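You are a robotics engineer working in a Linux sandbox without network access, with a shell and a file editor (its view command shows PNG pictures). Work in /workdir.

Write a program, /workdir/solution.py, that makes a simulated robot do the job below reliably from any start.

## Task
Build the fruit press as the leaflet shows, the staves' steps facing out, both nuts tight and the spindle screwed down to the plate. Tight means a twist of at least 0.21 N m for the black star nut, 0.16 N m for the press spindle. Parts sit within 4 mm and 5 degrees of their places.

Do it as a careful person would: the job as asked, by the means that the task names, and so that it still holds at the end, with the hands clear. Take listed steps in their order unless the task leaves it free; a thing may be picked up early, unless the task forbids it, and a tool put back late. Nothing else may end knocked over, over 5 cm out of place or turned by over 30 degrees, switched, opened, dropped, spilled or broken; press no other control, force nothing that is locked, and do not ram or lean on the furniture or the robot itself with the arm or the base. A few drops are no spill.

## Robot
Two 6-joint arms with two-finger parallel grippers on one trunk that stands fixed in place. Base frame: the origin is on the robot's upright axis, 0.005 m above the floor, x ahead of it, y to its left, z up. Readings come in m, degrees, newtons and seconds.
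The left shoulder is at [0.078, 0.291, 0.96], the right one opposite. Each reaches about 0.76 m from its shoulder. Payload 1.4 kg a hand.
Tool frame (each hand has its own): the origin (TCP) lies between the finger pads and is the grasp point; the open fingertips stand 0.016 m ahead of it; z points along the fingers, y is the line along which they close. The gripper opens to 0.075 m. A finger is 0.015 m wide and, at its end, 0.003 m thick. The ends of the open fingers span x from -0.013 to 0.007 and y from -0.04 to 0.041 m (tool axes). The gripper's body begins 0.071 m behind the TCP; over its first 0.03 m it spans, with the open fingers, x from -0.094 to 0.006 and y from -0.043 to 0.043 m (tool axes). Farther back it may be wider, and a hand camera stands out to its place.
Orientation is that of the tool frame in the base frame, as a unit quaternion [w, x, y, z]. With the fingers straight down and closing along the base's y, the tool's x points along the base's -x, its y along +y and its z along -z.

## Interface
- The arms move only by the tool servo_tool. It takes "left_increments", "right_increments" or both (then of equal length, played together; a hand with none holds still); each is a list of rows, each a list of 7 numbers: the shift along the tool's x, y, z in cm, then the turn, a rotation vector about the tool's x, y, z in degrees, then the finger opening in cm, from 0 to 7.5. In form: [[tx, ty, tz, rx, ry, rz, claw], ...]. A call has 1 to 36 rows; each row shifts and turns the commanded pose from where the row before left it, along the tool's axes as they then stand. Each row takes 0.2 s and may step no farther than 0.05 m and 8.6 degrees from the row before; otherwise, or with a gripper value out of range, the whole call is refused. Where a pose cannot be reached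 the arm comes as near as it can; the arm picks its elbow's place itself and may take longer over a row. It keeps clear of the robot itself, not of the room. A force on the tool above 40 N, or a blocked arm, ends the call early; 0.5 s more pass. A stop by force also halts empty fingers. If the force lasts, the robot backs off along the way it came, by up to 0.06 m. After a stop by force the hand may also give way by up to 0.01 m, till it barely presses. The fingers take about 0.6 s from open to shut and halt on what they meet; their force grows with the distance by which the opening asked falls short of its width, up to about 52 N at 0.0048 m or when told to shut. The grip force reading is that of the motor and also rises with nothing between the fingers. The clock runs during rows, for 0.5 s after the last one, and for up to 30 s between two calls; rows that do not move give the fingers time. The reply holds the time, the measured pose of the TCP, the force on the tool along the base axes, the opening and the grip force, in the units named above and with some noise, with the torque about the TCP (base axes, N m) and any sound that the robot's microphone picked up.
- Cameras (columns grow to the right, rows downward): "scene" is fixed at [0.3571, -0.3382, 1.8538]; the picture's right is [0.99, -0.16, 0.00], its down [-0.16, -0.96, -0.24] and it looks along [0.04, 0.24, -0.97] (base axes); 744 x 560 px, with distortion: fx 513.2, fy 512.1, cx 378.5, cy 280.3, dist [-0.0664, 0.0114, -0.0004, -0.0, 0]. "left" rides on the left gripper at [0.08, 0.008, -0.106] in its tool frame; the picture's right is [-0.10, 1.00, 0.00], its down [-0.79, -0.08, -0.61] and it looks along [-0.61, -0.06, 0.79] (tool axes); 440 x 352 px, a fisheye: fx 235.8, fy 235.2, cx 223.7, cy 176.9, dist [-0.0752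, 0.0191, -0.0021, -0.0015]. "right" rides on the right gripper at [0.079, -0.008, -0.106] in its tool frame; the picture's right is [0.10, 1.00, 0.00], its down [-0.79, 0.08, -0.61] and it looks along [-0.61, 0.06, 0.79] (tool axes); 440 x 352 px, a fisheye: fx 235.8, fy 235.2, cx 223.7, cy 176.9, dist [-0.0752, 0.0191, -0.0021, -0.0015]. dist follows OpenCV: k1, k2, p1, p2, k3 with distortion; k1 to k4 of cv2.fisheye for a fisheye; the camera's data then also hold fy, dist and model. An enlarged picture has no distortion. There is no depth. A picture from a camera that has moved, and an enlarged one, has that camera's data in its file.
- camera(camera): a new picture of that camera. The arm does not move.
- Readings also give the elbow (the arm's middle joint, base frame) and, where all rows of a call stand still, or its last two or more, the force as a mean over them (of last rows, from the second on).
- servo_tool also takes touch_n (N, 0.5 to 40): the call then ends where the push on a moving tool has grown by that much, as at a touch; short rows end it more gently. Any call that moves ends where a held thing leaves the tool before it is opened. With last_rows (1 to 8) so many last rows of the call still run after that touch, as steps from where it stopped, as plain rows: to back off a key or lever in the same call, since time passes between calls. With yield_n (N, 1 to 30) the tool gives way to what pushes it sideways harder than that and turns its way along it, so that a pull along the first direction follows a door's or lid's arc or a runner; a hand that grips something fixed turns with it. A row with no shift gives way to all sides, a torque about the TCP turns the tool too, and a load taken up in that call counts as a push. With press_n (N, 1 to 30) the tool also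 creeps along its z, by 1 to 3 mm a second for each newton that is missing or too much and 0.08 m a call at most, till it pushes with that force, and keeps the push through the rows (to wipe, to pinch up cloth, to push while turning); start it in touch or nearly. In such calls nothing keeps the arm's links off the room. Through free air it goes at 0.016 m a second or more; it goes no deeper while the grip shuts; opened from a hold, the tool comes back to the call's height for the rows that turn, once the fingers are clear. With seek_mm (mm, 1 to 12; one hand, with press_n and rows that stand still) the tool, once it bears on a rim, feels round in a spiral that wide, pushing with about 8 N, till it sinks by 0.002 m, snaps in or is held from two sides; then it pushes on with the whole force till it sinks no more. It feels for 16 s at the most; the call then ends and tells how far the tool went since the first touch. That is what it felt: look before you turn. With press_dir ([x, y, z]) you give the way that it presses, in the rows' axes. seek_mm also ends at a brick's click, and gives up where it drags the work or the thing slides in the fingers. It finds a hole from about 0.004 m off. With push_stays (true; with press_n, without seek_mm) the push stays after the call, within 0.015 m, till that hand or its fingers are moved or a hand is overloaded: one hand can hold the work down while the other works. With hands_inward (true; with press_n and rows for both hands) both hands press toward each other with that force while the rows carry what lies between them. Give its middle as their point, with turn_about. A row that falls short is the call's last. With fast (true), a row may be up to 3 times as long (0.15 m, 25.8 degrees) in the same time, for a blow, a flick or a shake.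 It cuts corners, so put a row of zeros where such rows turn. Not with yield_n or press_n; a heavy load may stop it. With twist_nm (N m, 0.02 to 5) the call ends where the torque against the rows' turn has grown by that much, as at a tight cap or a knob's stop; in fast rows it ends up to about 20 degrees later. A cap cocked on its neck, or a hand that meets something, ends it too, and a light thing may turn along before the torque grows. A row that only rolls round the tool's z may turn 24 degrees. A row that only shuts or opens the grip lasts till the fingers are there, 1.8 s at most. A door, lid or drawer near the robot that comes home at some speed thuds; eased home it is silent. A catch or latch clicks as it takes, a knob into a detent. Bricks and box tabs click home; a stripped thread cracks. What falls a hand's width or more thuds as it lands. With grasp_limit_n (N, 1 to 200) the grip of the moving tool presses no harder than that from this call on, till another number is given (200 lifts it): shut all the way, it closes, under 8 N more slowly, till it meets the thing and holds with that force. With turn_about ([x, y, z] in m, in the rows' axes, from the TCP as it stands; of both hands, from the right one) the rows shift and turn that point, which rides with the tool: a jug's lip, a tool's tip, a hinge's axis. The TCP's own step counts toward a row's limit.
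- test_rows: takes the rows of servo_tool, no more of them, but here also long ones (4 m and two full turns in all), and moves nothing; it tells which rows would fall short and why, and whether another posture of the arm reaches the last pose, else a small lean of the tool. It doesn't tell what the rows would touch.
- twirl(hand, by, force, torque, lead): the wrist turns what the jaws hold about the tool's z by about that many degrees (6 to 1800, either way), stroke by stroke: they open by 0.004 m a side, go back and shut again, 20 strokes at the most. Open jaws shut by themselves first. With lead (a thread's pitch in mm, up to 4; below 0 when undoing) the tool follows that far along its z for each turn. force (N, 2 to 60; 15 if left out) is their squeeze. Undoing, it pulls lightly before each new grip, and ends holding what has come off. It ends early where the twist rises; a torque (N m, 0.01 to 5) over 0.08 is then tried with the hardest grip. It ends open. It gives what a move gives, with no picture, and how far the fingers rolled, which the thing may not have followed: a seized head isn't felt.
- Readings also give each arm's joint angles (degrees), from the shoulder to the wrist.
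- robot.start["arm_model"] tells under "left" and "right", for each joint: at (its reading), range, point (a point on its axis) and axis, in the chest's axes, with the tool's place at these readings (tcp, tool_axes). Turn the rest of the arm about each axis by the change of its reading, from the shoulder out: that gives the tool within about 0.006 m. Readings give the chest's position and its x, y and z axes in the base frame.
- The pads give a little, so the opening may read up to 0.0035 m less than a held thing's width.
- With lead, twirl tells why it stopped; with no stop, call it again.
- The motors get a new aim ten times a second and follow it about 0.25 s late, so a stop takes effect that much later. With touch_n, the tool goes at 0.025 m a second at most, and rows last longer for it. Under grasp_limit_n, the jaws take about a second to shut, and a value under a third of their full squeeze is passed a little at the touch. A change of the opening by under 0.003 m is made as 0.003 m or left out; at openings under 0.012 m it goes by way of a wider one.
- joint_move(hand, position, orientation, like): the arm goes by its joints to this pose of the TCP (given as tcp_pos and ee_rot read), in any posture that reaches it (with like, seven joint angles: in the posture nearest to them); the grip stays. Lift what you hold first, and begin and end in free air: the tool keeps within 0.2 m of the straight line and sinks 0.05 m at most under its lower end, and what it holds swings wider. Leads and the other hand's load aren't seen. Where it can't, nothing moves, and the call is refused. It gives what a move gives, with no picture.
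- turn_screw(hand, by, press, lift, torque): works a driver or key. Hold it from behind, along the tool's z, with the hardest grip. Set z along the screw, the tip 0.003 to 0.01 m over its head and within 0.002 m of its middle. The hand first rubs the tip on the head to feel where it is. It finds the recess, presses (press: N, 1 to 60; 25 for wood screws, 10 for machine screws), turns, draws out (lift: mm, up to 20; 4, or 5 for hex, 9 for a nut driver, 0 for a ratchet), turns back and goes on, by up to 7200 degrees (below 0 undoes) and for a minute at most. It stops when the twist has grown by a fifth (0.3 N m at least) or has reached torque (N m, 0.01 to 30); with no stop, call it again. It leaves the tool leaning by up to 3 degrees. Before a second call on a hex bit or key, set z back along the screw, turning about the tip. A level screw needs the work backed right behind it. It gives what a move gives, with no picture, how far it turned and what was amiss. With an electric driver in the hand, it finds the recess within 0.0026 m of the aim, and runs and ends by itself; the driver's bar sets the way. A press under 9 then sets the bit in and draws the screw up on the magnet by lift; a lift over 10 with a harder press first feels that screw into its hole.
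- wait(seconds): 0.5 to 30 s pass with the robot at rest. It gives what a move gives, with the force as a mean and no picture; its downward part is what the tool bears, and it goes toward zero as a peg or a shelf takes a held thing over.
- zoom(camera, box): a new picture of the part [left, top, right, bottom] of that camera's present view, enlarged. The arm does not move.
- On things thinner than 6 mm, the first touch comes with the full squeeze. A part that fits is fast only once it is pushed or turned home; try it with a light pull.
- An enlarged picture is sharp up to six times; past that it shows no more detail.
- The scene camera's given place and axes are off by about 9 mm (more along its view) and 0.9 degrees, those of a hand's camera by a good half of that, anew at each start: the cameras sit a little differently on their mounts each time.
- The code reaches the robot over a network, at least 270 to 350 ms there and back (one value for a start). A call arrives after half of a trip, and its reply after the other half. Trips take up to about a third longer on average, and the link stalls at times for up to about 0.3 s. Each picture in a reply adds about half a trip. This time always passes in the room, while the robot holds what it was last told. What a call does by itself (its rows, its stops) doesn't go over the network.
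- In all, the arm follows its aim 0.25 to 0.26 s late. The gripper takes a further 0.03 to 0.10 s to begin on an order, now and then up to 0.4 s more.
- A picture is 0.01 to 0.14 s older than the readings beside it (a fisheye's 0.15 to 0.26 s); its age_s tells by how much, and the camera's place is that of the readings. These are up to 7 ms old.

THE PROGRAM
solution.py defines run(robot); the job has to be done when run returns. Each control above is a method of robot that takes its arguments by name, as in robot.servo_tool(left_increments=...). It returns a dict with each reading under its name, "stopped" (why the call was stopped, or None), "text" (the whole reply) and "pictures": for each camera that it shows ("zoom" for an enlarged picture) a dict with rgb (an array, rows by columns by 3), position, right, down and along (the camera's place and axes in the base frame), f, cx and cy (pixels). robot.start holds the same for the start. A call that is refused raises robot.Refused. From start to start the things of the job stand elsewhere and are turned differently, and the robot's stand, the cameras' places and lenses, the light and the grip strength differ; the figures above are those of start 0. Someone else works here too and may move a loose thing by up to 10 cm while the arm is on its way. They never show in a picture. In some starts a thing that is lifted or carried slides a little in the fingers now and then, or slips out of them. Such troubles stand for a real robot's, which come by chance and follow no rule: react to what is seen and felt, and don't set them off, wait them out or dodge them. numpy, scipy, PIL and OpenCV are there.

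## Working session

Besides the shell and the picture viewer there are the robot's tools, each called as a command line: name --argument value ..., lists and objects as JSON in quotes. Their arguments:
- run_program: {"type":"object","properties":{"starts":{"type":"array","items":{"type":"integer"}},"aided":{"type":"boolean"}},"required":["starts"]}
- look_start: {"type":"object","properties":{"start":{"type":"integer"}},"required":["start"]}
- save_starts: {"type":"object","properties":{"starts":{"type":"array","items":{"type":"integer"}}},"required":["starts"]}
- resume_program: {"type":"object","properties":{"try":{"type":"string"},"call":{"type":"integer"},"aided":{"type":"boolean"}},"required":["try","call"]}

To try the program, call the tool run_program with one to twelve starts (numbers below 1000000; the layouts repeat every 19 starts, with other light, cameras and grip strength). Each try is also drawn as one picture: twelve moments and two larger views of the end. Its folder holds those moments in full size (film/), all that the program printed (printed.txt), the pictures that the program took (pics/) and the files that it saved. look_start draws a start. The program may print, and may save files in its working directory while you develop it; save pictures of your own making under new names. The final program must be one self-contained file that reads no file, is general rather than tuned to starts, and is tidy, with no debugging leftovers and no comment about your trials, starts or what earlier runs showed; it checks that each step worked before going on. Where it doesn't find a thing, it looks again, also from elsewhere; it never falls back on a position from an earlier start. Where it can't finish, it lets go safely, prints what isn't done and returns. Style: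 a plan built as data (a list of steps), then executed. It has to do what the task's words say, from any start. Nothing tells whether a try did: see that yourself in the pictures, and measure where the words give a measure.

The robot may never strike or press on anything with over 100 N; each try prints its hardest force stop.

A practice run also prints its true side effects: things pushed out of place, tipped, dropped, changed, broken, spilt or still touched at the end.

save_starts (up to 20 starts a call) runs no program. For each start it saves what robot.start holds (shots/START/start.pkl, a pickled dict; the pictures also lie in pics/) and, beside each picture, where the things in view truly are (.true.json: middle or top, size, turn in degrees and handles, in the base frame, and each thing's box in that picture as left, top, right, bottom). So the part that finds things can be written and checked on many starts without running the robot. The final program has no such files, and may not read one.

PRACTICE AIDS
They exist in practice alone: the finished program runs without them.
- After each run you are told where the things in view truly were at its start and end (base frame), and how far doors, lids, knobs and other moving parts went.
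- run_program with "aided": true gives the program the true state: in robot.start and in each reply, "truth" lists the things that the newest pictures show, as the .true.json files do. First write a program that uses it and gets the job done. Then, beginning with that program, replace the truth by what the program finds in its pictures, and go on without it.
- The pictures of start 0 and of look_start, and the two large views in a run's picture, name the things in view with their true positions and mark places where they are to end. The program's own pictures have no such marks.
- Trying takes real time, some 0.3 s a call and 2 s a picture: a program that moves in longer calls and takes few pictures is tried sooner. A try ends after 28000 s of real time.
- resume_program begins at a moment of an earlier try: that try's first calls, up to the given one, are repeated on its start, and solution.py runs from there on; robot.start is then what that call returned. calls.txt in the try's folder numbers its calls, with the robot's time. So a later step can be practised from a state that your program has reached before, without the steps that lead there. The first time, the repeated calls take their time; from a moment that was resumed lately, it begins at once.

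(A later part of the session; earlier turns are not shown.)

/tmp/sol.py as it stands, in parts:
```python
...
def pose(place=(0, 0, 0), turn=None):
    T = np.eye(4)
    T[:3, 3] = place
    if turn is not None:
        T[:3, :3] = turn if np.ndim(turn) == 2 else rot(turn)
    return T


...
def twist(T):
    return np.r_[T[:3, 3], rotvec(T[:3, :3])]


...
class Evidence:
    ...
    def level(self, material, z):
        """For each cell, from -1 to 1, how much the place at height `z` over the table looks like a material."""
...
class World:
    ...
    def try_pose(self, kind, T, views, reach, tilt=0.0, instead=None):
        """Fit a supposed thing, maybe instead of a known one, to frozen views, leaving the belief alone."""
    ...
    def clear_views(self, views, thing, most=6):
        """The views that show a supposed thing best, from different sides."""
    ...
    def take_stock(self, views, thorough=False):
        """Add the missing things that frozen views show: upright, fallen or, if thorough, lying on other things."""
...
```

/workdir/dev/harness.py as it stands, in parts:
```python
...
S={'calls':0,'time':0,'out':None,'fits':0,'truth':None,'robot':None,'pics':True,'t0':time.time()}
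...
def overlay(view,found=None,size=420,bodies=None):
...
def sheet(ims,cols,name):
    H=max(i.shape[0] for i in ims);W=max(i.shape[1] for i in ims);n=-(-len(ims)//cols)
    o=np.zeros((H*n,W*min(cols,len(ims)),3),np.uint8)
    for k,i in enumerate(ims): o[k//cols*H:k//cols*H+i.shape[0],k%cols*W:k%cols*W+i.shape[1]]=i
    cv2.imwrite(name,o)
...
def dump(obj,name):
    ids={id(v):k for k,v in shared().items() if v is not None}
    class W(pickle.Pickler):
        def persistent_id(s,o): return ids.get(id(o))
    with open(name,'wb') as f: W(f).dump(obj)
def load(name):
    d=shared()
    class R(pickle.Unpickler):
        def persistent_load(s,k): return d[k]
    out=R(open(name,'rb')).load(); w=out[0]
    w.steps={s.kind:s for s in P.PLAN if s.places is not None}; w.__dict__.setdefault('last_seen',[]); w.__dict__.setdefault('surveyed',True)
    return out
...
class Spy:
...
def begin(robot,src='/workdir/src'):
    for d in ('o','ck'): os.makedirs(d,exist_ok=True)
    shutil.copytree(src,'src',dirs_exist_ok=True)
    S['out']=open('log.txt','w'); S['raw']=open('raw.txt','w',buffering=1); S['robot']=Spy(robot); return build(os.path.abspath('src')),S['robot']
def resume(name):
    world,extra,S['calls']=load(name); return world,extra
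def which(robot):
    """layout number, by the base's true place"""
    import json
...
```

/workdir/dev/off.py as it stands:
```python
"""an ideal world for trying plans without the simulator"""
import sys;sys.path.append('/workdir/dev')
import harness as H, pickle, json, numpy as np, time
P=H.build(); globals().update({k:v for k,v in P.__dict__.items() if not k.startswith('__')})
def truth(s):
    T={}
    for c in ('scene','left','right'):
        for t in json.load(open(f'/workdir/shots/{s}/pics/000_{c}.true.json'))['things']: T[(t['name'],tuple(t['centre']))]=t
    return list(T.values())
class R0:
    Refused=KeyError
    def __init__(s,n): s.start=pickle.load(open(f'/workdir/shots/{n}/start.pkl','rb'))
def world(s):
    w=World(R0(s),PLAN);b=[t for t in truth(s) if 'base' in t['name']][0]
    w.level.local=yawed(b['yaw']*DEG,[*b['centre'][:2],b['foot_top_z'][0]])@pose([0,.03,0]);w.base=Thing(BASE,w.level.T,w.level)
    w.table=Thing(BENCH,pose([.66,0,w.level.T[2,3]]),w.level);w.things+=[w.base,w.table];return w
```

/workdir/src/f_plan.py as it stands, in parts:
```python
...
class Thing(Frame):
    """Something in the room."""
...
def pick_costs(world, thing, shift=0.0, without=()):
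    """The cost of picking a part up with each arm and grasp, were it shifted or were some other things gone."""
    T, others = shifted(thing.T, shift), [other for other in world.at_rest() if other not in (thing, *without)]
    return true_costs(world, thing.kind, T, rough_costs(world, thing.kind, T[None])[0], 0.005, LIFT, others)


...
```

resume_program --try "036_start1006" --call 874 --aided true

```text
start 1006: the program crashed; ended at 1657 s after 0 calls; force stops 0; side effects: none; picture: runs/040_start1006/film.png
truly, at the start (base frame, m): fruit press base middle [0.592, -0.103, 0.85], turned -94.0 degrees; white juice cup middle [0.401, -0.173, 0.763], turned -116.0 degrees; oak stave middle [0.398, 0.057, 0.794], turned -25.0 degrees; oak stave middle [0.408, 0.195, 0.794], turned 139.0 degrees; oak stave middle [0.444, -0.018, 0.794], turned 89.0 degrees; oak stave middle [0.54, 0.345, 0.794], turned 175.0 degrees; oak stave middle [0.602, 0.316, 0.794], turned 157.0 degrees; oak stave middle [0.751, -0.012, 0.794], turned -57.0 degrees; oak stave middle [0.558, 0.412, 0.794], turned 52.0 degrees; oak stave middle [0.435, 0.255, 0.794], turned 4.0 degrees; wide black hoop middle [0.668, 0.178, 0.754], turned 76.0 degrees; narrow steel hoop middle [0.664, -0.385, 0.754], turned -107.0 degrees; oak pressing plate middle [0.494, -0.294, 0.794], turned -95.0 degrees; red crossbar middle [0.382, -0.364, 0.757], turned -93.0 degrees; black star nut middle [0.397, -0.005, 0.754], turned 125.0 degrees; black star nut middle [0.437, -0.074, 0.754], turned 173.0 degrees
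truly, at the end (base frame, m): fruit press base middle [0.592, -0.103, 0.85], turned -94.0 degrees; white juice cup middle [0.506, -0.097, 0.779], turned 164.0 degrees; oak stave middle [0.666, -0.066, 0.856], turned -47.0 degrees; oak stave middle [0.564, -0.1, 0.856], turned 86.0 degrees; oak stave middle [0.626, -0.046, 0.856], turned -4.0 degrees; oak stave middle [0.578, -0.143, 0.856], turned 131.0 degrees; oak stave middle [0.66, -0.148, 0.856], turned -139.0 degrees; oak stave middle [0.729, 0.101, 0.753], turned -44.0 degrees; oak stave middle [0.68, -0.109, 0.856], turned -95.0 degrees; oak stave middle [0.584, -0.06, 0.856], turned 40.0 degrees; wide black hoop middle [0.668, 0.178, 0.754], turned 76.0 degrees; narrow steel hoop middle [0.664, -0.385, 0.754], turned -107.0 degrees; oak pressing plate middle [0.505, 0.25, 0.818], turned 142.0 degrees; red crossbar middle [0.382, -0.364, 0.757], turned -93.0 degrees; black star nut middle [0.397, -0.005, 0.754], turned 125.0 degrees; black star nut middle [0.437, -0.074, 0.754], turned 173.0 degrees
Traceback (most recent call last):
  File "solution.py", line 5, in run
    w=P.World(r,P.PLAN)
  File "/workdir/runs/040_start1006/src/h_world.py", line 17, in __init__
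    self.arms = [Arm(robot, hand, self.belief) for hand in HANDS]
                 ~~~^^^^^^^^^^^^^^^^^^^^^^^^^^
  File "/workdir/runs/040_start1006/src/e_arm.py", line 82, in __init__
    mount = inv(read_pose(robot.start, hand)) @ camera_pose(robot.start["pictures"][hand])
                                                            ~~~~~~~~~~~~~~~~~~~~~~~^^^^^^
KeyError: 'left'
```

```bash
cd /workdir; cat src/e_arm.py
```

```text
# ---------------------------------------------------------------- an arm with soft, sticky joints

STIFFNESS = np.array([80, 80, 80, 10, 10, 10])
TRAIL = np.array([0.3, 0.3, 0.3, 0.75, 0.75, 0.75])
FRICTION = np.array([0.55, 1.5, 0.95, 1.25, 1.3, 0.85]) * DEG
JERK = np.array([0.12, 0.3, 0.35, 0.14, 0.12, 0.12]) * DEG
SAG = np.array([0, 0.035, 0.035, 0.22, 0.2, 0]) * DEG
JOINT_SETS = np.array(list(itertools.product((0, 1), repeat=6))[1:])
WIDE_OPEN = 0.075


class Trouble(Exception):
    """A step did not work out."""


class Stopped(Trouble):
    """The robot ended a move early."""


class Mistaken(Trouble):
    """A part is another way round than was planned for."""


class Hopeless(Trouble):
    """There is no way to do a step as things now lie."""


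class Blocked(Trouble):
    """There is no free way to a posture."""


def finger_mesh(side):
    return Mesh([loft([[(x0, side * a, z), (x1, side * a, z), (x1, side * b, z), (x0, side * b, z)]
                       for z, x0, x1, a, b in FINGER], BLACK)])


def arm_balls():
    """Balls that cover an arm with some room to spare: link, finger side, x, y, z and radius."""
    balls = []
    for z in (14.8, 10, 4, -3, -11, -20, -31, -43, -55):
        x0, x1, inner, outer = (np.interp(-z, -FINGER[:, 0], FINGER[:, k]) for k in range(1, 5))
        r = (outer - inner) / 2
        for x, side in grid(np.linspace(x0 + r, x1 - r, int((x1 - x0) / (5 + 1.5 * r)) + 1), (-1, 1)):
            balls.append((6, side, x, side * (inner + r), z, r + max(-z, 0) / 20))
    balls += [(6, 0, x, y, -78, 21) for x, y in grid((-80, -56, -32, -9), (-30, -10, 10, 30))]
    balls += [(6, 0, -44, 0, z, 39) for z in (-110, -145, -180)]
    balls += [(6, 0, x, 0, -115, 16) for x in (10, 35, 60)] + [(6, 0, 88, y, -115, 26) for y in (-7, 7)]
    balls += [(3, 0, 0, 0, 0, 52), (3, 0, -55, 0, 74, 50), (3, 0, -45, 0, 30, 45)]
    balls += [(2, 0, -60, 0, z, 55) for z in range(50, 251, 50)] + [(2, 0, -15, 0, 0, 70)]
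    balls += [(1, 0, 0, 0, z, 45) for z in (170, 220)]
    balls = np.array(balls)
    return balls[:, 0].astype(int), balls[:, 1], balls[:, 2:5] * MM, balls[:, 5] * MM


BALL_LINK, BALL_SIDE, BALL_PLACE, BALL_RADIUS = arm_balls()
FINGER_MESHES = [finger_mesh(side) for side in (-1, 1)]
GRIPPER_MESH = Mesh([box(-95, 8, -50, 50, -92, -59, UNKNOWN), column([(33, -200), (33, -92)], UNKNOWN, 10, (-44, 0)),
                     box(-15, 105, -20, 20, -132, -109, UNKNOWN)])
LINK_MESHES = [Mesh([solid]) for solid in (
    column([(52, -65), (52, 45)], UNKNOWN, 10), box(-38, 38, -48, 48, -35, 300, UNKNOWN),
    box(-100, -15, -42, 42, -30, 280, UNKNOWN), box(-90, 38, -40, 40, -38, 108, UNKNOWN))] + [None, None]


class Arm:
    """Where an arm truly is, as far as the cameras have shown, and how to bring it somewhere in spite of friction."""

    def __init__(self, robot, hand, belief):
        self.robot, self.hand, self.belief = robot, hand, belief
        self.root = link = Frame(pose(SHOULDER[hand], -0.8 * DEG * Y))
        belief.loosen(link, (9, 9, 4), (0.3, 0.4, 0.3))
        self.links = []
        for axis, doubt, mesh in zip(JOINT_AXES, (0.7, 0.4, 0.4, 2.5, 1.8, 2.2), LINK_MESHES):
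            link = Frame(pose(), Frame(pose(), link), mesh)
            belief.loosen(link, 0, doubt * np.eye(3)[axis])
            self.links.append(link)
        self.flange = Frame(pose(TCP), link)
        self.tool = Frame(pose(), self.flange, GRIPPER_MESH)
        self.fingers = [Frame(pose(), self.tool, mesh) for mesh in FINGER_MESHES]
        self.bodies = [*self.links[:4], self.tool, *self.fingers]
        mount = inv(read_pose(robot.start, hand)) @ camera_pose(robot.start["pictures"][hand])
        self.eye = Eye(robot, hand, Frame(mount, self.tool))
        belief.loosen(self.flange, 1, 0.3).loosen(self.eye.frame, 5, 0.5)
        self.q = self.aim = read_joints(robot.start, hand)
        self.opening = self.width = min(robot.start[hand + "_width"], WIDE_OPEN)
        self.lag, self.kick = np.array([FRICTION, FRICTION]), np.zeros((2, 6))
        self.held = None
        self.note(robot.start)

    def give(self):
        torque = STIFFNESS * (self.aim - self.q) - weight_torque(self.q)
        return -0.17 * DEG * np.tanh(torque / 0.3) - SAG * torque

    def note(self, reading):
        q = read_joints(reading, self.hand)
        keep = np.exp(-norm(q - self.q) / (40 * DEG) - 0.02)
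        self.q, self.width, self.torque = q, reading[self.hand + "_width"], np.array(reading[self.hand + "_torque"])
        for link, axis, place, angle in zip(self.links, JOINT_AXES, JOINT_PLACES, q + self.give()):
            link.parent.local = poses(place, axis_turn(axis, angle))
        for finger, side in zip(self.fingers, (-1, 1)):
            finger.local = pose(side * self.width / 2 * Y)
        play, fresh = keep * twist(self.tool.local), np.sqrt(1 - keep ** 2)
        self.tool.local = pose(play[:3], play[3:])
        self.belief.loosen(self.tool, 0.7 * fresh, 0.15 * fresh, keep=keep)

    def offsets(self):
        return self.give() + [rotvec(link.local[:3, :3])[axis] for link, axis in zip(self.links, JOINT_AXES)]

    def solve(self, T):
        """The joint readings at which the tool truly has these poses."""
        return inverse(inv(self.root.T) @ T @ (inv(self.flange.local) @ pose(TCP))) - self.offsets()

    def toward(self, T):
        """As solve, but exact for poses near the present one."""
        return self.q + self.solve(T) - self.solve(self.tool.T)

    def chain(self, q):
        chain = self.root.T @ links(q + self.offsets())
        chain[6] = chain[5] @ self.flange.local
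        return chain

    def balls(self, chain, opening):
        T = np.moveaxis(chain[BALL_LINK], 0, -3)
        places = BALL_PLACE + np.multiply.outer(opening, BALL_SIDE[:, None] * Y / 2)
        return np.einsum("...ij,...j->...i", T[..., :3, :3], places) + T[..., :3, 3]

    def strain(self, force, point, q):
        """How far the motors' aims must lead for the tool to exert a force at one of its points."""
        chain = self.chain(q)
        return force @ jacobian(chain, apply(chain[6], point))[:3] / STIFFNESS

    def burden(self, q):
        if self.held is None:
            return np.zeros(6)
        return self.strain(9.81 * self.held.kind.mass * Z, apply(self.held.local, self.held.mesh.centre), q)

    def send(self, aims, **options):
        path = [self.aim]
        for aim in np.clip(aims, *JOINT_RANGE):
            step = twist(inv(forward(path[-1])) @ forward(aim))
            path += list(np.linspace(path[-1], aim, int(max(norm(step[:3]) / 0.046, norm(step[3:]) / (8 * DEG))) + 2)[1:])
        for k in range(0, len(path) - 1, 36):
            way = forward(np.array(path[k:k + 37]))
            rows = [[*(twist(step) / np.repeat([0.01, DEG], 3)).tolist(), self.opening * 100] for step in inv(way[:-1]) @ way[1:]]
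            reading = self.robot.servo_tool(**{self.hand + "_increments": rows}, **options)
            self.aim = path[k + len(rows)]
            self.note(reading)
            short = np.abs(self.aim - self.q).max() > 12 * DEG
            if reading["stopped"] or short or "out of reach" in reading["text"]:
                self.regain()
                if reading["stopped"] or short or k + 37 < len(path):
                    raise Stopped(reading["stopped"] or f"the {self.hand} arm fell short of its way")

    def regain(self):
        """Set the motors' aim to where the arm stands: it drifts over many rows, and is unknown after a stop."""
        self.aim = self.q + self.burden(self.q)
        T = READING_ROOT[self.hand] @ forward(self.aim)
        with contextlib.suppress(self.robot.Refused):
            self.note(self.robot.joint_move(
                hand=self.hand, position=T[:3, 3].tolist(), orientation=np.roll(Rotation.from_matrix(T[:3, :3]).as_quat(), 1).tolist(),
                like=np.insert((self.aim * MIRROR[self.hand] + READING_ZERO) / DEG, 2, 0).tolist()))

    def follow(self, path, learn=True, extra=0.0, **options):
        """Go along joint angles, one set a row, leading each joint by its friction; then ease off."""
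        path = np.vstack([self.q, path])
        speed = np.diff(path, axis=0)
        way = np.clip(speed / (0.04 * DEG), -1, 1)
        burden = np.linspace(self.burden(path[0]), self.burden(path[-1]), len(speed))
        aims = path[1:] + way * np.where(way > 0, *self.lag) + burden + extra
        self.send([*(aims + TRAIL * speed), aims[-1], aims[-1], path[-1] + burden[-1]], **options)
        if learn:
            steady = (np.abs(way[-3:].mean(0)) > 0.99) & (np.abs(speed[-3:].sum(0)) > 0.3 * DEG)
            short = np.clip((path[-1] - self.q) * way[-1] * steady, -DEG, DEG)
            self.lag[(way[-1] < 0).astype(int), range(6)] += 0.45 * short
            self.lag = np.clip(self.lag, 0.3 * FRICTION, 2 * FRICTION)

    def travel(self, waypoints):
        path = [self.q]
        for goal in waypoints:
            start = path[-1]
            way = forward(np.linspace(start, goal, 5))
            steps = np.array([twist(inv(A) @ B) for A, B in zip(way, way[1:])])
            count = int(max(norm(steps[:, :3], axis=1).sum() / 0.03, norm(steps[:, 3:], axis=1).sum() / (5.2 * DEG))) + 3
            t = np.linspace(0, 1, count)[1:, None]
            path += list(start + (goal - start) * t * t * (3 - 2 * t))
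        self.follow(path[1:])
        self.regain()

    def glide(self, T, step=0.006, learn=True, circle=0.0):
        """Move the tool along a straight line, or in level circles round that line."""
        start = self.tool.T
        move = twist(inv(start) @ T)
        t = np.linspace(0, 1, int(max(norm(move[:3]) / step, norm(move[3:]) / (2 * DEG), 28 * (circle > 0))) + 2)[1:]
        way = np.array([start @ pose(k * move[:3], k * move[3:]) for k in (np.minimum(3 * t, 1) if circle else t)])
        aside = axis_turn(2, 5 * np.pi * t)[:, 0] * circle * np.minimum(1.6 * np.sin(np.pi * t), 1)[:, None]
        self.follow(self.toward(shifted(way, aside)), learn)

    def lift(self, height=0.04):
        """Go straight up; at the end of the arm's reach, as straight as it can."""
        goal = shifted(self.tool.T, height * Z)
        if in_range(self.toward(goal)):
            return self.glide(goal)
        return self.follow([displaced(self, self.q, part * height * Z) for part in np.linspace(0.15, 1.2, 8)])

    def nudge(self, change):
        """Turn joints by small angles; the smallest are made by a short pulse, which jerks less than a steady pull."""
        start, way, size = self.q, np.sign(change), np.abs(change)
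        slot, small = ((way < 0).astype(int), range(6)), size < 0.5 * DEG
        rest = start + change + self.burden(start)
        pull = rest + way * self.lag[slot] * ~small
        pulse = pull + way * (1.45 * self.lag[slot] + self.kick[slot] + size) * small
        self.send([pull] * (0 if small.all() else 3) + [pulse, rest])
        short = np.clip(size - (self.q - start) * way, -0.7 * DEG, 0.7 * DEG)
        LOG("    nudge", change / DEG, (self.q - start) / DEG)  # DEV
        stuck = short > 0.7 * size
        self.kick[slot] = np.clip(self.kick[slot] + (short + 0.08 * DEG * stuck) * small, -0.6 * FRICTION, 0.9 * DEG)
        self.lag[slot] = np.clip(self.lag[slot] + 0.45 * short * ~small, 0.3 * FRICTION, 2 * FRICTION)

    def swing(self, point):
        """How a point of the tool moves for each metre that the shoulder alone lifts it."""
        way = jacobian(self.chain(self.q), apply(self.tool.T, point))[:3, 1]
        return way / way[2], np.eye(6)[1] / way[2]

    def miss(self, T, point):
        now = self.tool.T
        return np.r_[apply(T, point) - apply(now, point), rotvec(T[:3, :3] @ now[:3, :3].T)]

    def settle(self, T, weight, point=(0, 0, 0), tries=8):
        """Bring the tool to a pose, judged at one of its points, with the joints that move most finely."""
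        for left in range(tries, -1, -1):
            miss = weight @ self.miss(T, point)
            LOG("   settle", self.miss(T, point) / np.repeat([MM, DEG], 3), norm(miss))  # DEV
            if norm(miss) < 1 + 0.06 * (tries - left) or not left:
                return norm(miss)
            J = weight @ jacobian(self.chain(self.q), apply(self.tool.T, point))
            used = J * JOINT_SETS[:, None]
            changes = np.linalg.solve(used.transpose(0, 2, 1) @ used + np.eye(6) / (12 * DEG) ** 2, (miss @ used)[..., None])[..., 0]
            rest = norm(changes @ J.T - miss, axis=1)
            roughness = JOINT_SETS @ (norm(J, axis=0) * JERK) ** 2
            self.nudge(changes[np.argmin(roughness + rest ** 2 + 1e3 * np.maximum(rest - 0.75, 0))])

    def grip(self, opening, squeeze=200):
        self.opening = float(np.clip(opening, 0, WIDE_OPEN))
        self.send([self.aim] * 2, grasp_limit_n=squeeze)

    def relax(self):
        self.send([self.q + self.burden(self.q)])


class Shadow:
    """The room that an arm takes now and in some postures to come, as an obstacle."""

    def __init__(self, arm, margin=0.035, postures=()):
        balls = arm.balls(arm.chain(np.array([arm.q, *postures])), arm.width)
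        self.centres, self.radii = balls.reshape(-1, 3), np.tile(BALL_RADIUS, len(balls)) + margin
        if arm.held:
            self.centres = np.vstack([self.centres, arm.held.skin()])
            self.radii = np.r_[self.radii, np.full(len(arm.held.kind.skin), margin)]

    def distance(self, points, within):
        reach = within[:, None] + self.radii.max()
        near = np.all((points > self.centres.min(0) - reach) & (points < self.centres.max(0) + reach), 1)
        distance = within.copy()
        distance[near] = (cdist(points[near], self.centres) - self.radii).min(1)
        return distance


def tolerance(mm, degrees, axes=np.eye(3)):
    """Weights under which a shift of `mm` along one of the axes (columns), or a turn of `degrees`, counts as one."""
    weight = np.diag(1 / np.r_[np.ones(3) * mm * MM, np.ones(3) * degrees * DEG])
    weight[:3, :3] = weight[:3, :3] @ inv(axes)
    return weight
```

```bash
cd /workdir; python - <<'E'
s=open('dev/harness.py').read()
s=s.replace("""S['robot']=Spy(robot); return""","""S['robot']=Spy(robot)
    if 'left' not in robot.start.get('pictures',{}):
        r=S['robot']; pics={c:r.camera(camera=c)['pictures'][c] for c in ('left','right','scene')}
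        r.start={**r.wait(seconds=.5),'pictures':pics}; robot.start['truth']=S['truth']
    return""")
open('dev/harness.py','w').write(s)
E
grep -n "robot.start" src/*.py | cut -c1-140; tail -22 dev/harness.py | head -12
```

```text
src/c_vision.py:378:        picture = robot.start["pictures"][name]
src/e_arm.py:82:        mount = inv(read_pose(robot.start, hand)) @ camera_pose(robot.start["pictures"][hand])
src/e_arm.py:85:        self.q = self.aim = read_joints(robot.start, hand)
src/e_arm.py:86:        self.opening = self.width = min(robot.start[hand + "_width"], WIDE_OPEN)
src/e_arm.py:89:        self.note(robot.start)
src/h_world.py:18:        self.eye = Eye(robot, "scene", Frame(camera_pose(robot.start["pictures"]["scene"])))
            if 'left_width' in r:
                extra=[l for l in r['text'].split('\n') if not l.startswith(('left_','right_','chest','time_s','left joints allow','right joints allow'))]
                if extra or r['stopped']: LOG('  !!',name,r['stopped'],extra)
            return r
        return call
def begin(robot,src='/workdir/src'):
    for d in ('o','ck'): os.makedirs(d,exist_ok=True)
    shutil.copytree(src,'src',dirs_exist_ok=True)
    S['out']=open('log.txt','w'); S['raw']=open('raw.txt','w',buffering=1); S['robot']=Spy(robot)
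    if 'left' not in robot.start.get('pictures',{}):
        r=S['robot']; pics={c:r.camera(camera=c)['pictures'][c] for c in ('left','right','scene')}
        r.start={**r.wait(seconds=.5),'pictures':pics}; robot.start['truth']=S['truth']
```

resume_program --try "036_start1003" --call 346 --aided true

```text
start 1003: the program ran to its end; ended at 898 s after 128 calls; force stops 0; side effects: none; picture: runs/041_start1003/film.png
truly, at the start (base frame, m): fruit press base middle [0.678, -0.088, 0.849], turned -79.0 degrees; white juice cup middle [0.503, -0.191, 0.762], turned -165.0 degrees; oak stave middle [0.427, 0.194, 0.793], turned -49.0 degrees; oak stave middle [0.458, 0.071, 0.793], turned 8.0 degrees; oak stave middle [0.536, 0.343, 0.793], turned 96.0 degrees; oak stave middle [0.497, -0.1, 0.793], turned -148.0 degrees; oak stave middle [0.437, 0.337, 0.793], turned 158.0 degrees; oak stave middle [0.61, 0.092, 0.793], turned 137.0 degrees; oak stave middle [0.499, 0.029, 0.793], turned 32.0 degrees; oak stave middle [0.43, 0.113, 0.793], turned -92.0 degrees; wide black hoop middle [0.722, 0.19, 0.753], turned -82.0 degrees; narrow steel hoop middle [0.755, -0.332, 0.753], turned 15.0 degrees; oak pressing plate middle [0.587, -0.299, 0.793], turned -85.0 degrees; red crossbar middle [0.5, -0.424, 0.756], turned -93.0 degrees; black star nut middle [0.504, -0.03, 0.753], turned -13.0 degrees; black star nut middle [0.43, 0.009, 0.753], turned 166.0 degrees
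truly, at the end (base frame, m): fruit press base middle [0.609, -0.104, 0.849], turned -79.0 degrees; white juice cup middle [0.494, -0.13, 0.778], turned -142.0 degrees; oak stave middle [0.427, 0.194, 0.793], turned -49.0 degrees; oak stave middle [0.458, 0.071, 0.793], turned 8.0 degrees; oak stave middle [0.536, 0.343, 0.793], turned 96.0 degrees; oak stave middle [0.481, -0.262, 0.793], turned 136.0 degrees; oak stave middle [0.437, 0.337, 0.793], turned 158.0 degrees; oak stave middle [0.61, 0.092, 0.793], turned 137.0 degrees; oak stave middle [0.499, 0.029, 0.793], turned 32.0 degrees; oak stave middle [0.43, 0.113, 0.793], turned -92.0 degrees; wide black hoop middle [0.722, 0.19, 0.753], turned -82.0 degrees; narrow steel hoop middle [0.755, -0.332, 0.753], turned 15.0 degrees; oak pressing plate middle [0.587, -0.299, 0.793], turned -85.0 degrees; red crossbar middle [0.5, -0.424, 0.756], turned -93.0 degrees; black star nut middle [0.589, -0.647, 0.753], turned -90.0 degrees; black star nut middle [0.43, 0.009, 0.753], turned 166.0 degrees
[('cup', 1)]
```

resume_program --try "036_start1000" --call 800 --aided true

```text
start 1000: the program ran to its end; ended at 1571 s after 131 calls; force stops 0; side effects: none; picture: runs/042_start1000/film.png
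truly, at the start (base frame, m): fruit press base middle [0.484, -0.481, 0.85], turned -127.0 degrees; white juice cup middle [0.278, -0.446, 0.764], turned -123.0 degrees; oak stave middle [0.598, -0.326, 0.794], turned 136.0 degrees; oak stave middle [0.65, -0.242, 0.794], turned 5.0 degrees; oak stave middle [0.439, -0.295, 0.794], turned -140.0 degrees; oak stave middle [0.331, -0.376, 0.794], turned 176.0 degrees; oak stave middle [0.686, -0.514, 0.794], turned -121.0 degrees; oak stave middle [0.406, -0.211, 0.794], turned 146.0 degrees; oak stave middle [0.555, -0.046, 0.794], turned -97.0 degrees; oak stave middle [0.373, -0.236, 0.794], turned -44.0 degrees; wide black hoop middle [0.84, -0.338, 0.755], turned -93.0 degrees; narrow steel hoop middle [0.35, -0.732, 0.755], turned 69.0 degrees; oak pressing plate middle [0.263, -0.569, 0.795], turned -123.0 degrees; red crossbar middle [0.147, -0.561, 0.758], turned -133.0 degrees; black star nut middle [0.361, -0.288, 0.755], turned 153.0 degrees; black star nut middle [0.475, -0.141, 0.755], turned 106.0 degrees
truly, at the end (base frame, m): fruit press base middle [0.448, -0.488, 0.85], turned -122.0 degrees; white juice cup middle [0.374, -0.442, 0.78], turned 142.0 degrees; oak stave middle [0.443, -0.553, 0.856], turned 149.0 degrees; oak stave middle [0.46, -0.447, 0.856], turned 13.0 degrees; oak stave middle [0.424, -0.473, 0.856], turned 58.0 degrees; oak stave middle [0.505, -0.454, 0.856], turned -32.0 degrees; oak stave middle [0.487, -0.561, 0.856], turned -167.0 degrees; oak stave middle [0.416, -0.517, 0.856], turned 103.0 degrees; oak stave middle [0.523, -0.534, 0.856], turned -122.0 degrees; oak stave middle [0.531, -0.49, 0.856], turned -76.0 degrees; wide black hoop middle [0.84, -0.338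, 0.755], turned -93.0 degrees; narrow steel hoop middle [0.35, -0.732, 0.755], turned 69.0 degrees; oak pressing plate middle [0.545, -0.184, 0.819], turned 129.0 degrees; red crossbar middle [0.147, -0.561, 0.758], turned -133.0 degrees; black star nut middle [0.361, -0.288, 0.755], turned 153.0 degrees; black star nut middle [0.475, -0.141, 0.755], turned 106.0 degrees
[('stave', 4), ('plate', 1)]
```

```bash
cd /workdir; ls runs/041*/ck runs/042*/ck; cat > dev/stock.py <<'E'
"""stock.py checkpoint: take stock offline"""
from off import *
import glob
w,views,_=H.load(glob.glob(sys.argv[1])[0])
only=sys.argv[2:]
if only: P.STOCK[:]=[s for s in P.STOCK if s[0].name in only]
P.LOG=lambda *a:print(*[round(x,2) if isinstance(x,float) else x for x in a])
old=list(w.things); t=time.time()
w.take_stock(views,True); print(time.time()-t)
for th in w.things:
    if th not in old:
        print('FOUND',th.kind.name,twist(inv(w.base.T)@th.T)/np.repeat([MM,DEG],3),th.parent is w.base, pick_costs(w,th).min())
H.dump((w,views,0),'/tmp/stock.pkl')
E
cd dev; python stock.py '../runs/042*/ck/*searchplate*' plate; python stock.py '../runs/041*/ck/*searchcup*' cup
```

```text
runs/041_start1003/ck:
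0095_817.4_step0.pkl
0095_817.4_survey.pkl
0112_866.5_searchplate.pkl
0128_894.2_searchcup.pkl

runs/042_start1000/ck:
0096_1477.0_step0.pkl
0096_1477.0_survey.pkl
0115_1545.2_searchplate.pkl
0131_1568.0_searchcup.pkl
   cand plate [ 0.49 -0.57  0.74] 1.0 0.08 0.38 61.25
   cand plate [ 0.55 -0.18  0.74] 1.0 0.67 0.29 577.25
   cand plate [ 1.18 -0.35  0.74] 1.0 0.13 0.14 119.7
   cand plate [ 0.49 -0.57  0.74] 1.0 0.07 0.38 61.55
   cand plate [ 0.55 -0.18  0.74] 1.0 0.69 0.3 574.95
   cand plate [ 0.89 -0.59  0.92] 0.9 0.3 0.33 278.65
   cand plate [ 0.89 -0.62  0.93] 0.9 0.43 0.34 311.65
   cand plate [ 0.9  -0.64  0.87] 1.0 0.41 0.2 285.85
   cand plate [ 0.94 -0.65  0.76] 0.8 0.42 0.35 347.5
   cand plate [ 0.96 -0.62  0.78] 0.8 0.41 0.3 337.1
   cand plate [ 0.91 -0.63  0.88] 0.9 0.46 0.28 342.15
   cand plate [ 0.96 -0.62  0.79] 0.9 0.4 0.3 329.9
   cand plate [ 0.92 -0.64  0.83] 1.0 0.43 0.32 323.6
   cand plate [ 0.51 -0.19  0.8 ] 1.0 0.49 0.13 618.95
   cand plate [ 0.93 -0.64  0.84] 0.9 0.46 0.28 352.15
   cand plate [ 0.54 -0.18  0.79] 1.0 0.84 0.52 583.65
   cand plate [ 0.54 -0.18  0.77] 1.0 0.85 0.53 585.35
   cand plate [ 0.54 -0.18  0.77] 1.0 0.86 0.53 582.35
   cand plate [ 0.54 -0.18  0.77] 1.0 0.82 0.54 584.65
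14.275664567947388
   cand cup [ 0.53 -0.13  0.75] 1.0 0.19 0.22 291.1
   cand cup [0.41 0.13 0.74] 1.0 0.22 0.07 167.0
   cand cup [ 0.5  -0.13  0.74] 1.0 0.83 0.57 386.15
   cand cup [ 0.53 -0.13  0.74] 1.0 0.21 0.2 371.4
   cand cup [1.   0.08 0.77] -0.0 0.22 0.68 17.1
   cand cup [0.36 0.53 0.77] 0.0 0.52 0.12 99.1
   cand cup [ 0.49 -0.15  0.77] -0.0 0.89 0.59 391.1
   cand cup [ 0.52 -0.13  0.74] 1.0 0.21 0.23 365.1
   cand cup [ 0.84 -0.69  0.93] -0.0 0.29 0.29 80.35
   cand cup [ 0.81 -0.71  0.93] -0.2 0.5 0.0 0.0
   cand cup [ 0.5  -0.15  0.88] 0.0 0.49 0.23 448.05
   cand cup [ 0.82 -0.71  0.89] -0.3 0.34 0.78 160.0
   cand cup [ 0.49 -0.14  0.85] -0.1 0.43 0.23 536.8
   cand cup [ 0.49 -0.14  0.84] 0.2 0.53 0.26 536.45
   cand cup [ 0.38 -0.01  0.8 ] 0.1 0.59 0.21 312.8
   cand cup [ 0.48 -0.13  0.82] -0.1 0.62 0.33 492.45
   cand cup [ 0.5  -0.17  0.82] 0.1 0.67 0.31 501.5
   cand cup [ 0.49 -0.11  0.79] -0.2 0.86 0.46 553.3
   cand cup [ 0.5  -0.15  0.77] 0.1 0.86 0.52 430.45
   cand cup [ 0.49 -0.11  0.77] -0.1 0.84 0.55 409.9
   cand cup [ 0.49 -0.15  0.78] -0.4 0.82 0.69 490.3
   cand cup [ 0.49 -0.11  0.77] -0.1 0.85 0.56 409.5
12.057599306106567
```

```bash
cd /workdir; grep -n "FAIR_FIT *=\|GOOD_FIT.*=\|POOR_FIT.*=" src/*.py; sed -n '/^class Edges/,/^class Eye/p' src/c_vision.py
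```

```text
src/c_vision.py:305:GOOD_FIT, FAIR_FIT, POOR_FIT = 0.62, 0.56, 0.42
class Edges:
    """A body's edge points in one view, and the picture's edges that each might be."""

    def __init__(self, rendering, body, reach, most):
        self.view, self.body = rendering.view, body
        self.points, self.way, a, b = rendering.edges(body, most)
        _, self.uv, self.across = edge_pixels(self.view, self.to_camera(), self.points, self.way)
        steps = np.arange(-reach - 3, reach + 4)
        line = SHADE * sample(self.view.colour, self.uv[:, None] + steps[:, None] * self.across[:, None])
        plain = same_stuff(a, b)
        dark = np.isin([a, b], (BLACK, GREY, GLOSS, STEEL, WHITE)).any(0)
        gain = np.where((plain | dark)[:, None], np.float32([1, 1.5, 1]), np.float32([0.25, 2, 1]))
        level = np.exp(line[..., :1])
        slope = np.dstack([(level[:, 4:-2] - level[:, 2:-4]) / level.mean(1, keepdims=True), line[:, 4:-2, 1:] - line[:, 2:-4, 1:]])
        strength = norm(slope * gain[:, None], axis=2)
        fits = []
        for side, own, other in ((line[:, :-6], a, b), (line[:, 6:], b, a)):
            unknown = (own == UNKNOWN)[:, None]
            like = likeness(side, np.where(own == UNKNOWN, other, own)[:, None])
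            fits.append(np.where(unknown, 1 - 0.7 * like, 0.08 + 0.92 * like))
        left, mid, right = strength[:, :-2], strength[:, 1:-1], strength[:, 2:]
        score = (mid >= left) * (mid > right) * mid ** 2 / (mid ** 2 + np.where(plain, 0.1, 0.16)[:, None] ** 2)
        score = score * (fits[0] * fits[1])[:, 1:-1]
        place = steps[4:-4] + 0.5 * (right - left) / np.maximum(2 * mid - left - right, 1e-6)
        best = np.argsort(-score, 1)[:, :4]
        self.score, self.place = np.take_along_axis(score, best, 1), np.take_along_axis(place, best, 1)
        self.worth = np.where(plain, 0.35, 1.0)

    def to_camera(self):
        return inv(self.view.camera.T) @ self.body.T

    def match(self, spread):
        """For each point: its place in the camera's frame, the pixels to go and how sure that is."""
        local = apply(self.to_camera(), self.points)
        gap = self.place - ((self.view.pixels(local) - self.uv) * self.across).sum(1)[:, None]
        weight = self.score * np.exp(-0.5 * np.minimum((gap / spread) ** 2, 60))
        total = weight.sum(1)
        return local, (weight * gap).sum(1) / (total + 1e-20), total / (total + 0.12)

    def agreement(self, spread):
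        return (self.match(spread)[2] * self.worth).sum(), self.worth.sum()

    def jacobian(self, local):
        """Pixels that each point moves across its edge for a small move of the body."""
        push = np.c_[self.across, -(self.across * local[:, :2]).sum(1) / local[:, 2]] * self.view.f / local[:, 2:]
        push = push @ self.to_camera()[:3, :3]
        return np.c_[push, np.cross(self.points, push)]


Fit = namedtuple("Fit", "quality count")
GOOD_FIT, FAIR_FIT, POOR_FIT = 0.62, 0.56, 0.42


def support(result):
    """A measure by which to compare shapes with different numbers of edges."""
    return result.count * (result.quality - POOR_FIT)


def fit(belief, views, bodies, scenery=(), reach=0.006, most=300, guess=0.0):
    """Update the belief till the bodies' edges, which may be `reach` off, lie on those of the pictures.

    Gives for each body the share of its visible edges that were found, and how many are visible.
    """
    moved, found = np.zeros(len(belief.P)) + guess, []
    belief.move(moved)
    for width in [reach / 2.2 ** k for k in range(8) if reach / 2.2 ** k > 0.0012] + [0.0005]:
        found = []
        for view in views:
            shown = [body for body in bodies if view.shows(body)]
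            everything = dict.fromkeys([*bodies, *scenery, *view.blockers])
            rendering = shown and Rendering(view, [b for b in everything if any(view.overlap(b, s) for s in shown)])
            for body in shown:
                scale = view.f / max(view.disc(body)[2], 0.08)
                pixels = float(np.clip(width * scale, 2, 45))
                edges = Edges(rendering, body, int(1.3 * pixels) + 3, most if width < 0.003 else most // 2)
                if len(edges.points) > 5:
                    found.append((edges, pixels, 0.0003 * scale))
        if not found:
            break
        A = np.vstack([belief.link(edges.body, edges.view.camera) for edges, _, _ in found])
        PA = belief.P @ A.T
        S, H, g = A @ PA, np.zeros((len(A), len(A))), np.zeros(len(A))
        for shrink in (0.7, 0.6, 0.5, 0.45, 0.4):
            for k, (edges, pixels, rough) in zip(range(0, len(A), 6), found):
                spread = max(pixels * shrink, 0.9)
                local, gap, sure = edges.match(spread)
                J = edges.jacobian(local)
                weight = sure * edges.worth / ((spread ** 2 + rough ** 2) * (2 + len(gap) / 40))
                H[k:k + 6, k:k + 6], g[k:k + 6] = J.T @ (J * weight[:, None]), J.T @ (weight * gap)
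            gain = PA @ inv(np.eye(len(A)) + H @ S)
            step = gain @ (g + H @ A @ moved) - moved
            belief.move(step)
            moved += step
    else:
        P = belief.P - gain @ H @ PA.T
        belief.P = (P + P.T) / 2
    DEBUG_FIT(views, found)  # DEV
    sums = {b: np.sum([e.agreement(max(1.5, r)) for e, _, r in found if e.body is b] + [(0, 1e-9)], 0) for b in bodies}
    return {body: Fit(hits / count, count) for body, (hits, count) in sums.items()}


def best_fit(belief, views, bodies, scenery, reach, tries):
    """Fit from several first guesses till one agrees well; the belief stays as it was if none does."""
    rng, before = np.random.default_rng(0), belief.save()
    best = 0.0, before
    for attempt in range(tries):
        result = fit(belief, views, bodies, scenery, reach, guess=belief.draw(rng) if attempt else 0.0)
        quality = min((f.quality for f in result.values() if f.count > 15), default=0.0)
        LOG("   fit", len(views), *[(round(f.quality, 2).item(), int(f.count)) for f in result.values()])  # DEV
        if quality > best[0]:
            best = quality, belief.save()
        belief.restore(before)
        if best[0] > GOOD_FIT - 0.02 * attempt:
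            break
    if best[0] > POOR_FIT:
        belief.restore(best[1])
    return best[0]


class Eye:
```

```bash
cd /workdir/dev; cat > t.py <<'E'
from off import *
import glob
w,views,_=H.load(glob.glob('../runs/042*/ck/*searchplate*')[0])
print([t.kind.name for t in w.things])
T=pose([.545,-.184,w.level.T[2,3]+.026])
vs=w.clear_views(views,Thing(PLATE,T,None))
r,th=w.try_pose(PLATE,T,vs,.007,7); print(r,twist(inv(w.level.T)@th.T)*1e3)
r,th=w.try_pose(PLATE,th.T,vs,.004,7); print(r)
H.sheet([H.overlay(v,H.S['last'][1]) for v in vs],3,'../v/a.png')
E
python t.py
```

```text
['trunk', 'base', 'leaflet', 'table', 'crossbar', 'spindle holder', 'black hoop', 'stave', 'stave', 'stave', 'stave', 'cup', 'steel hoop', 'spindle', 'nut', 'nut']
Fit(quality=np.float64(0.5106122785914309), count=np.float64(580.3500000009998)) [-310.47 -106.37   25.51    8.14   -1.43 2183.11]
Fit(quality=np.float64(0.5220120632280366), count=np.float64(583.650000001))
```

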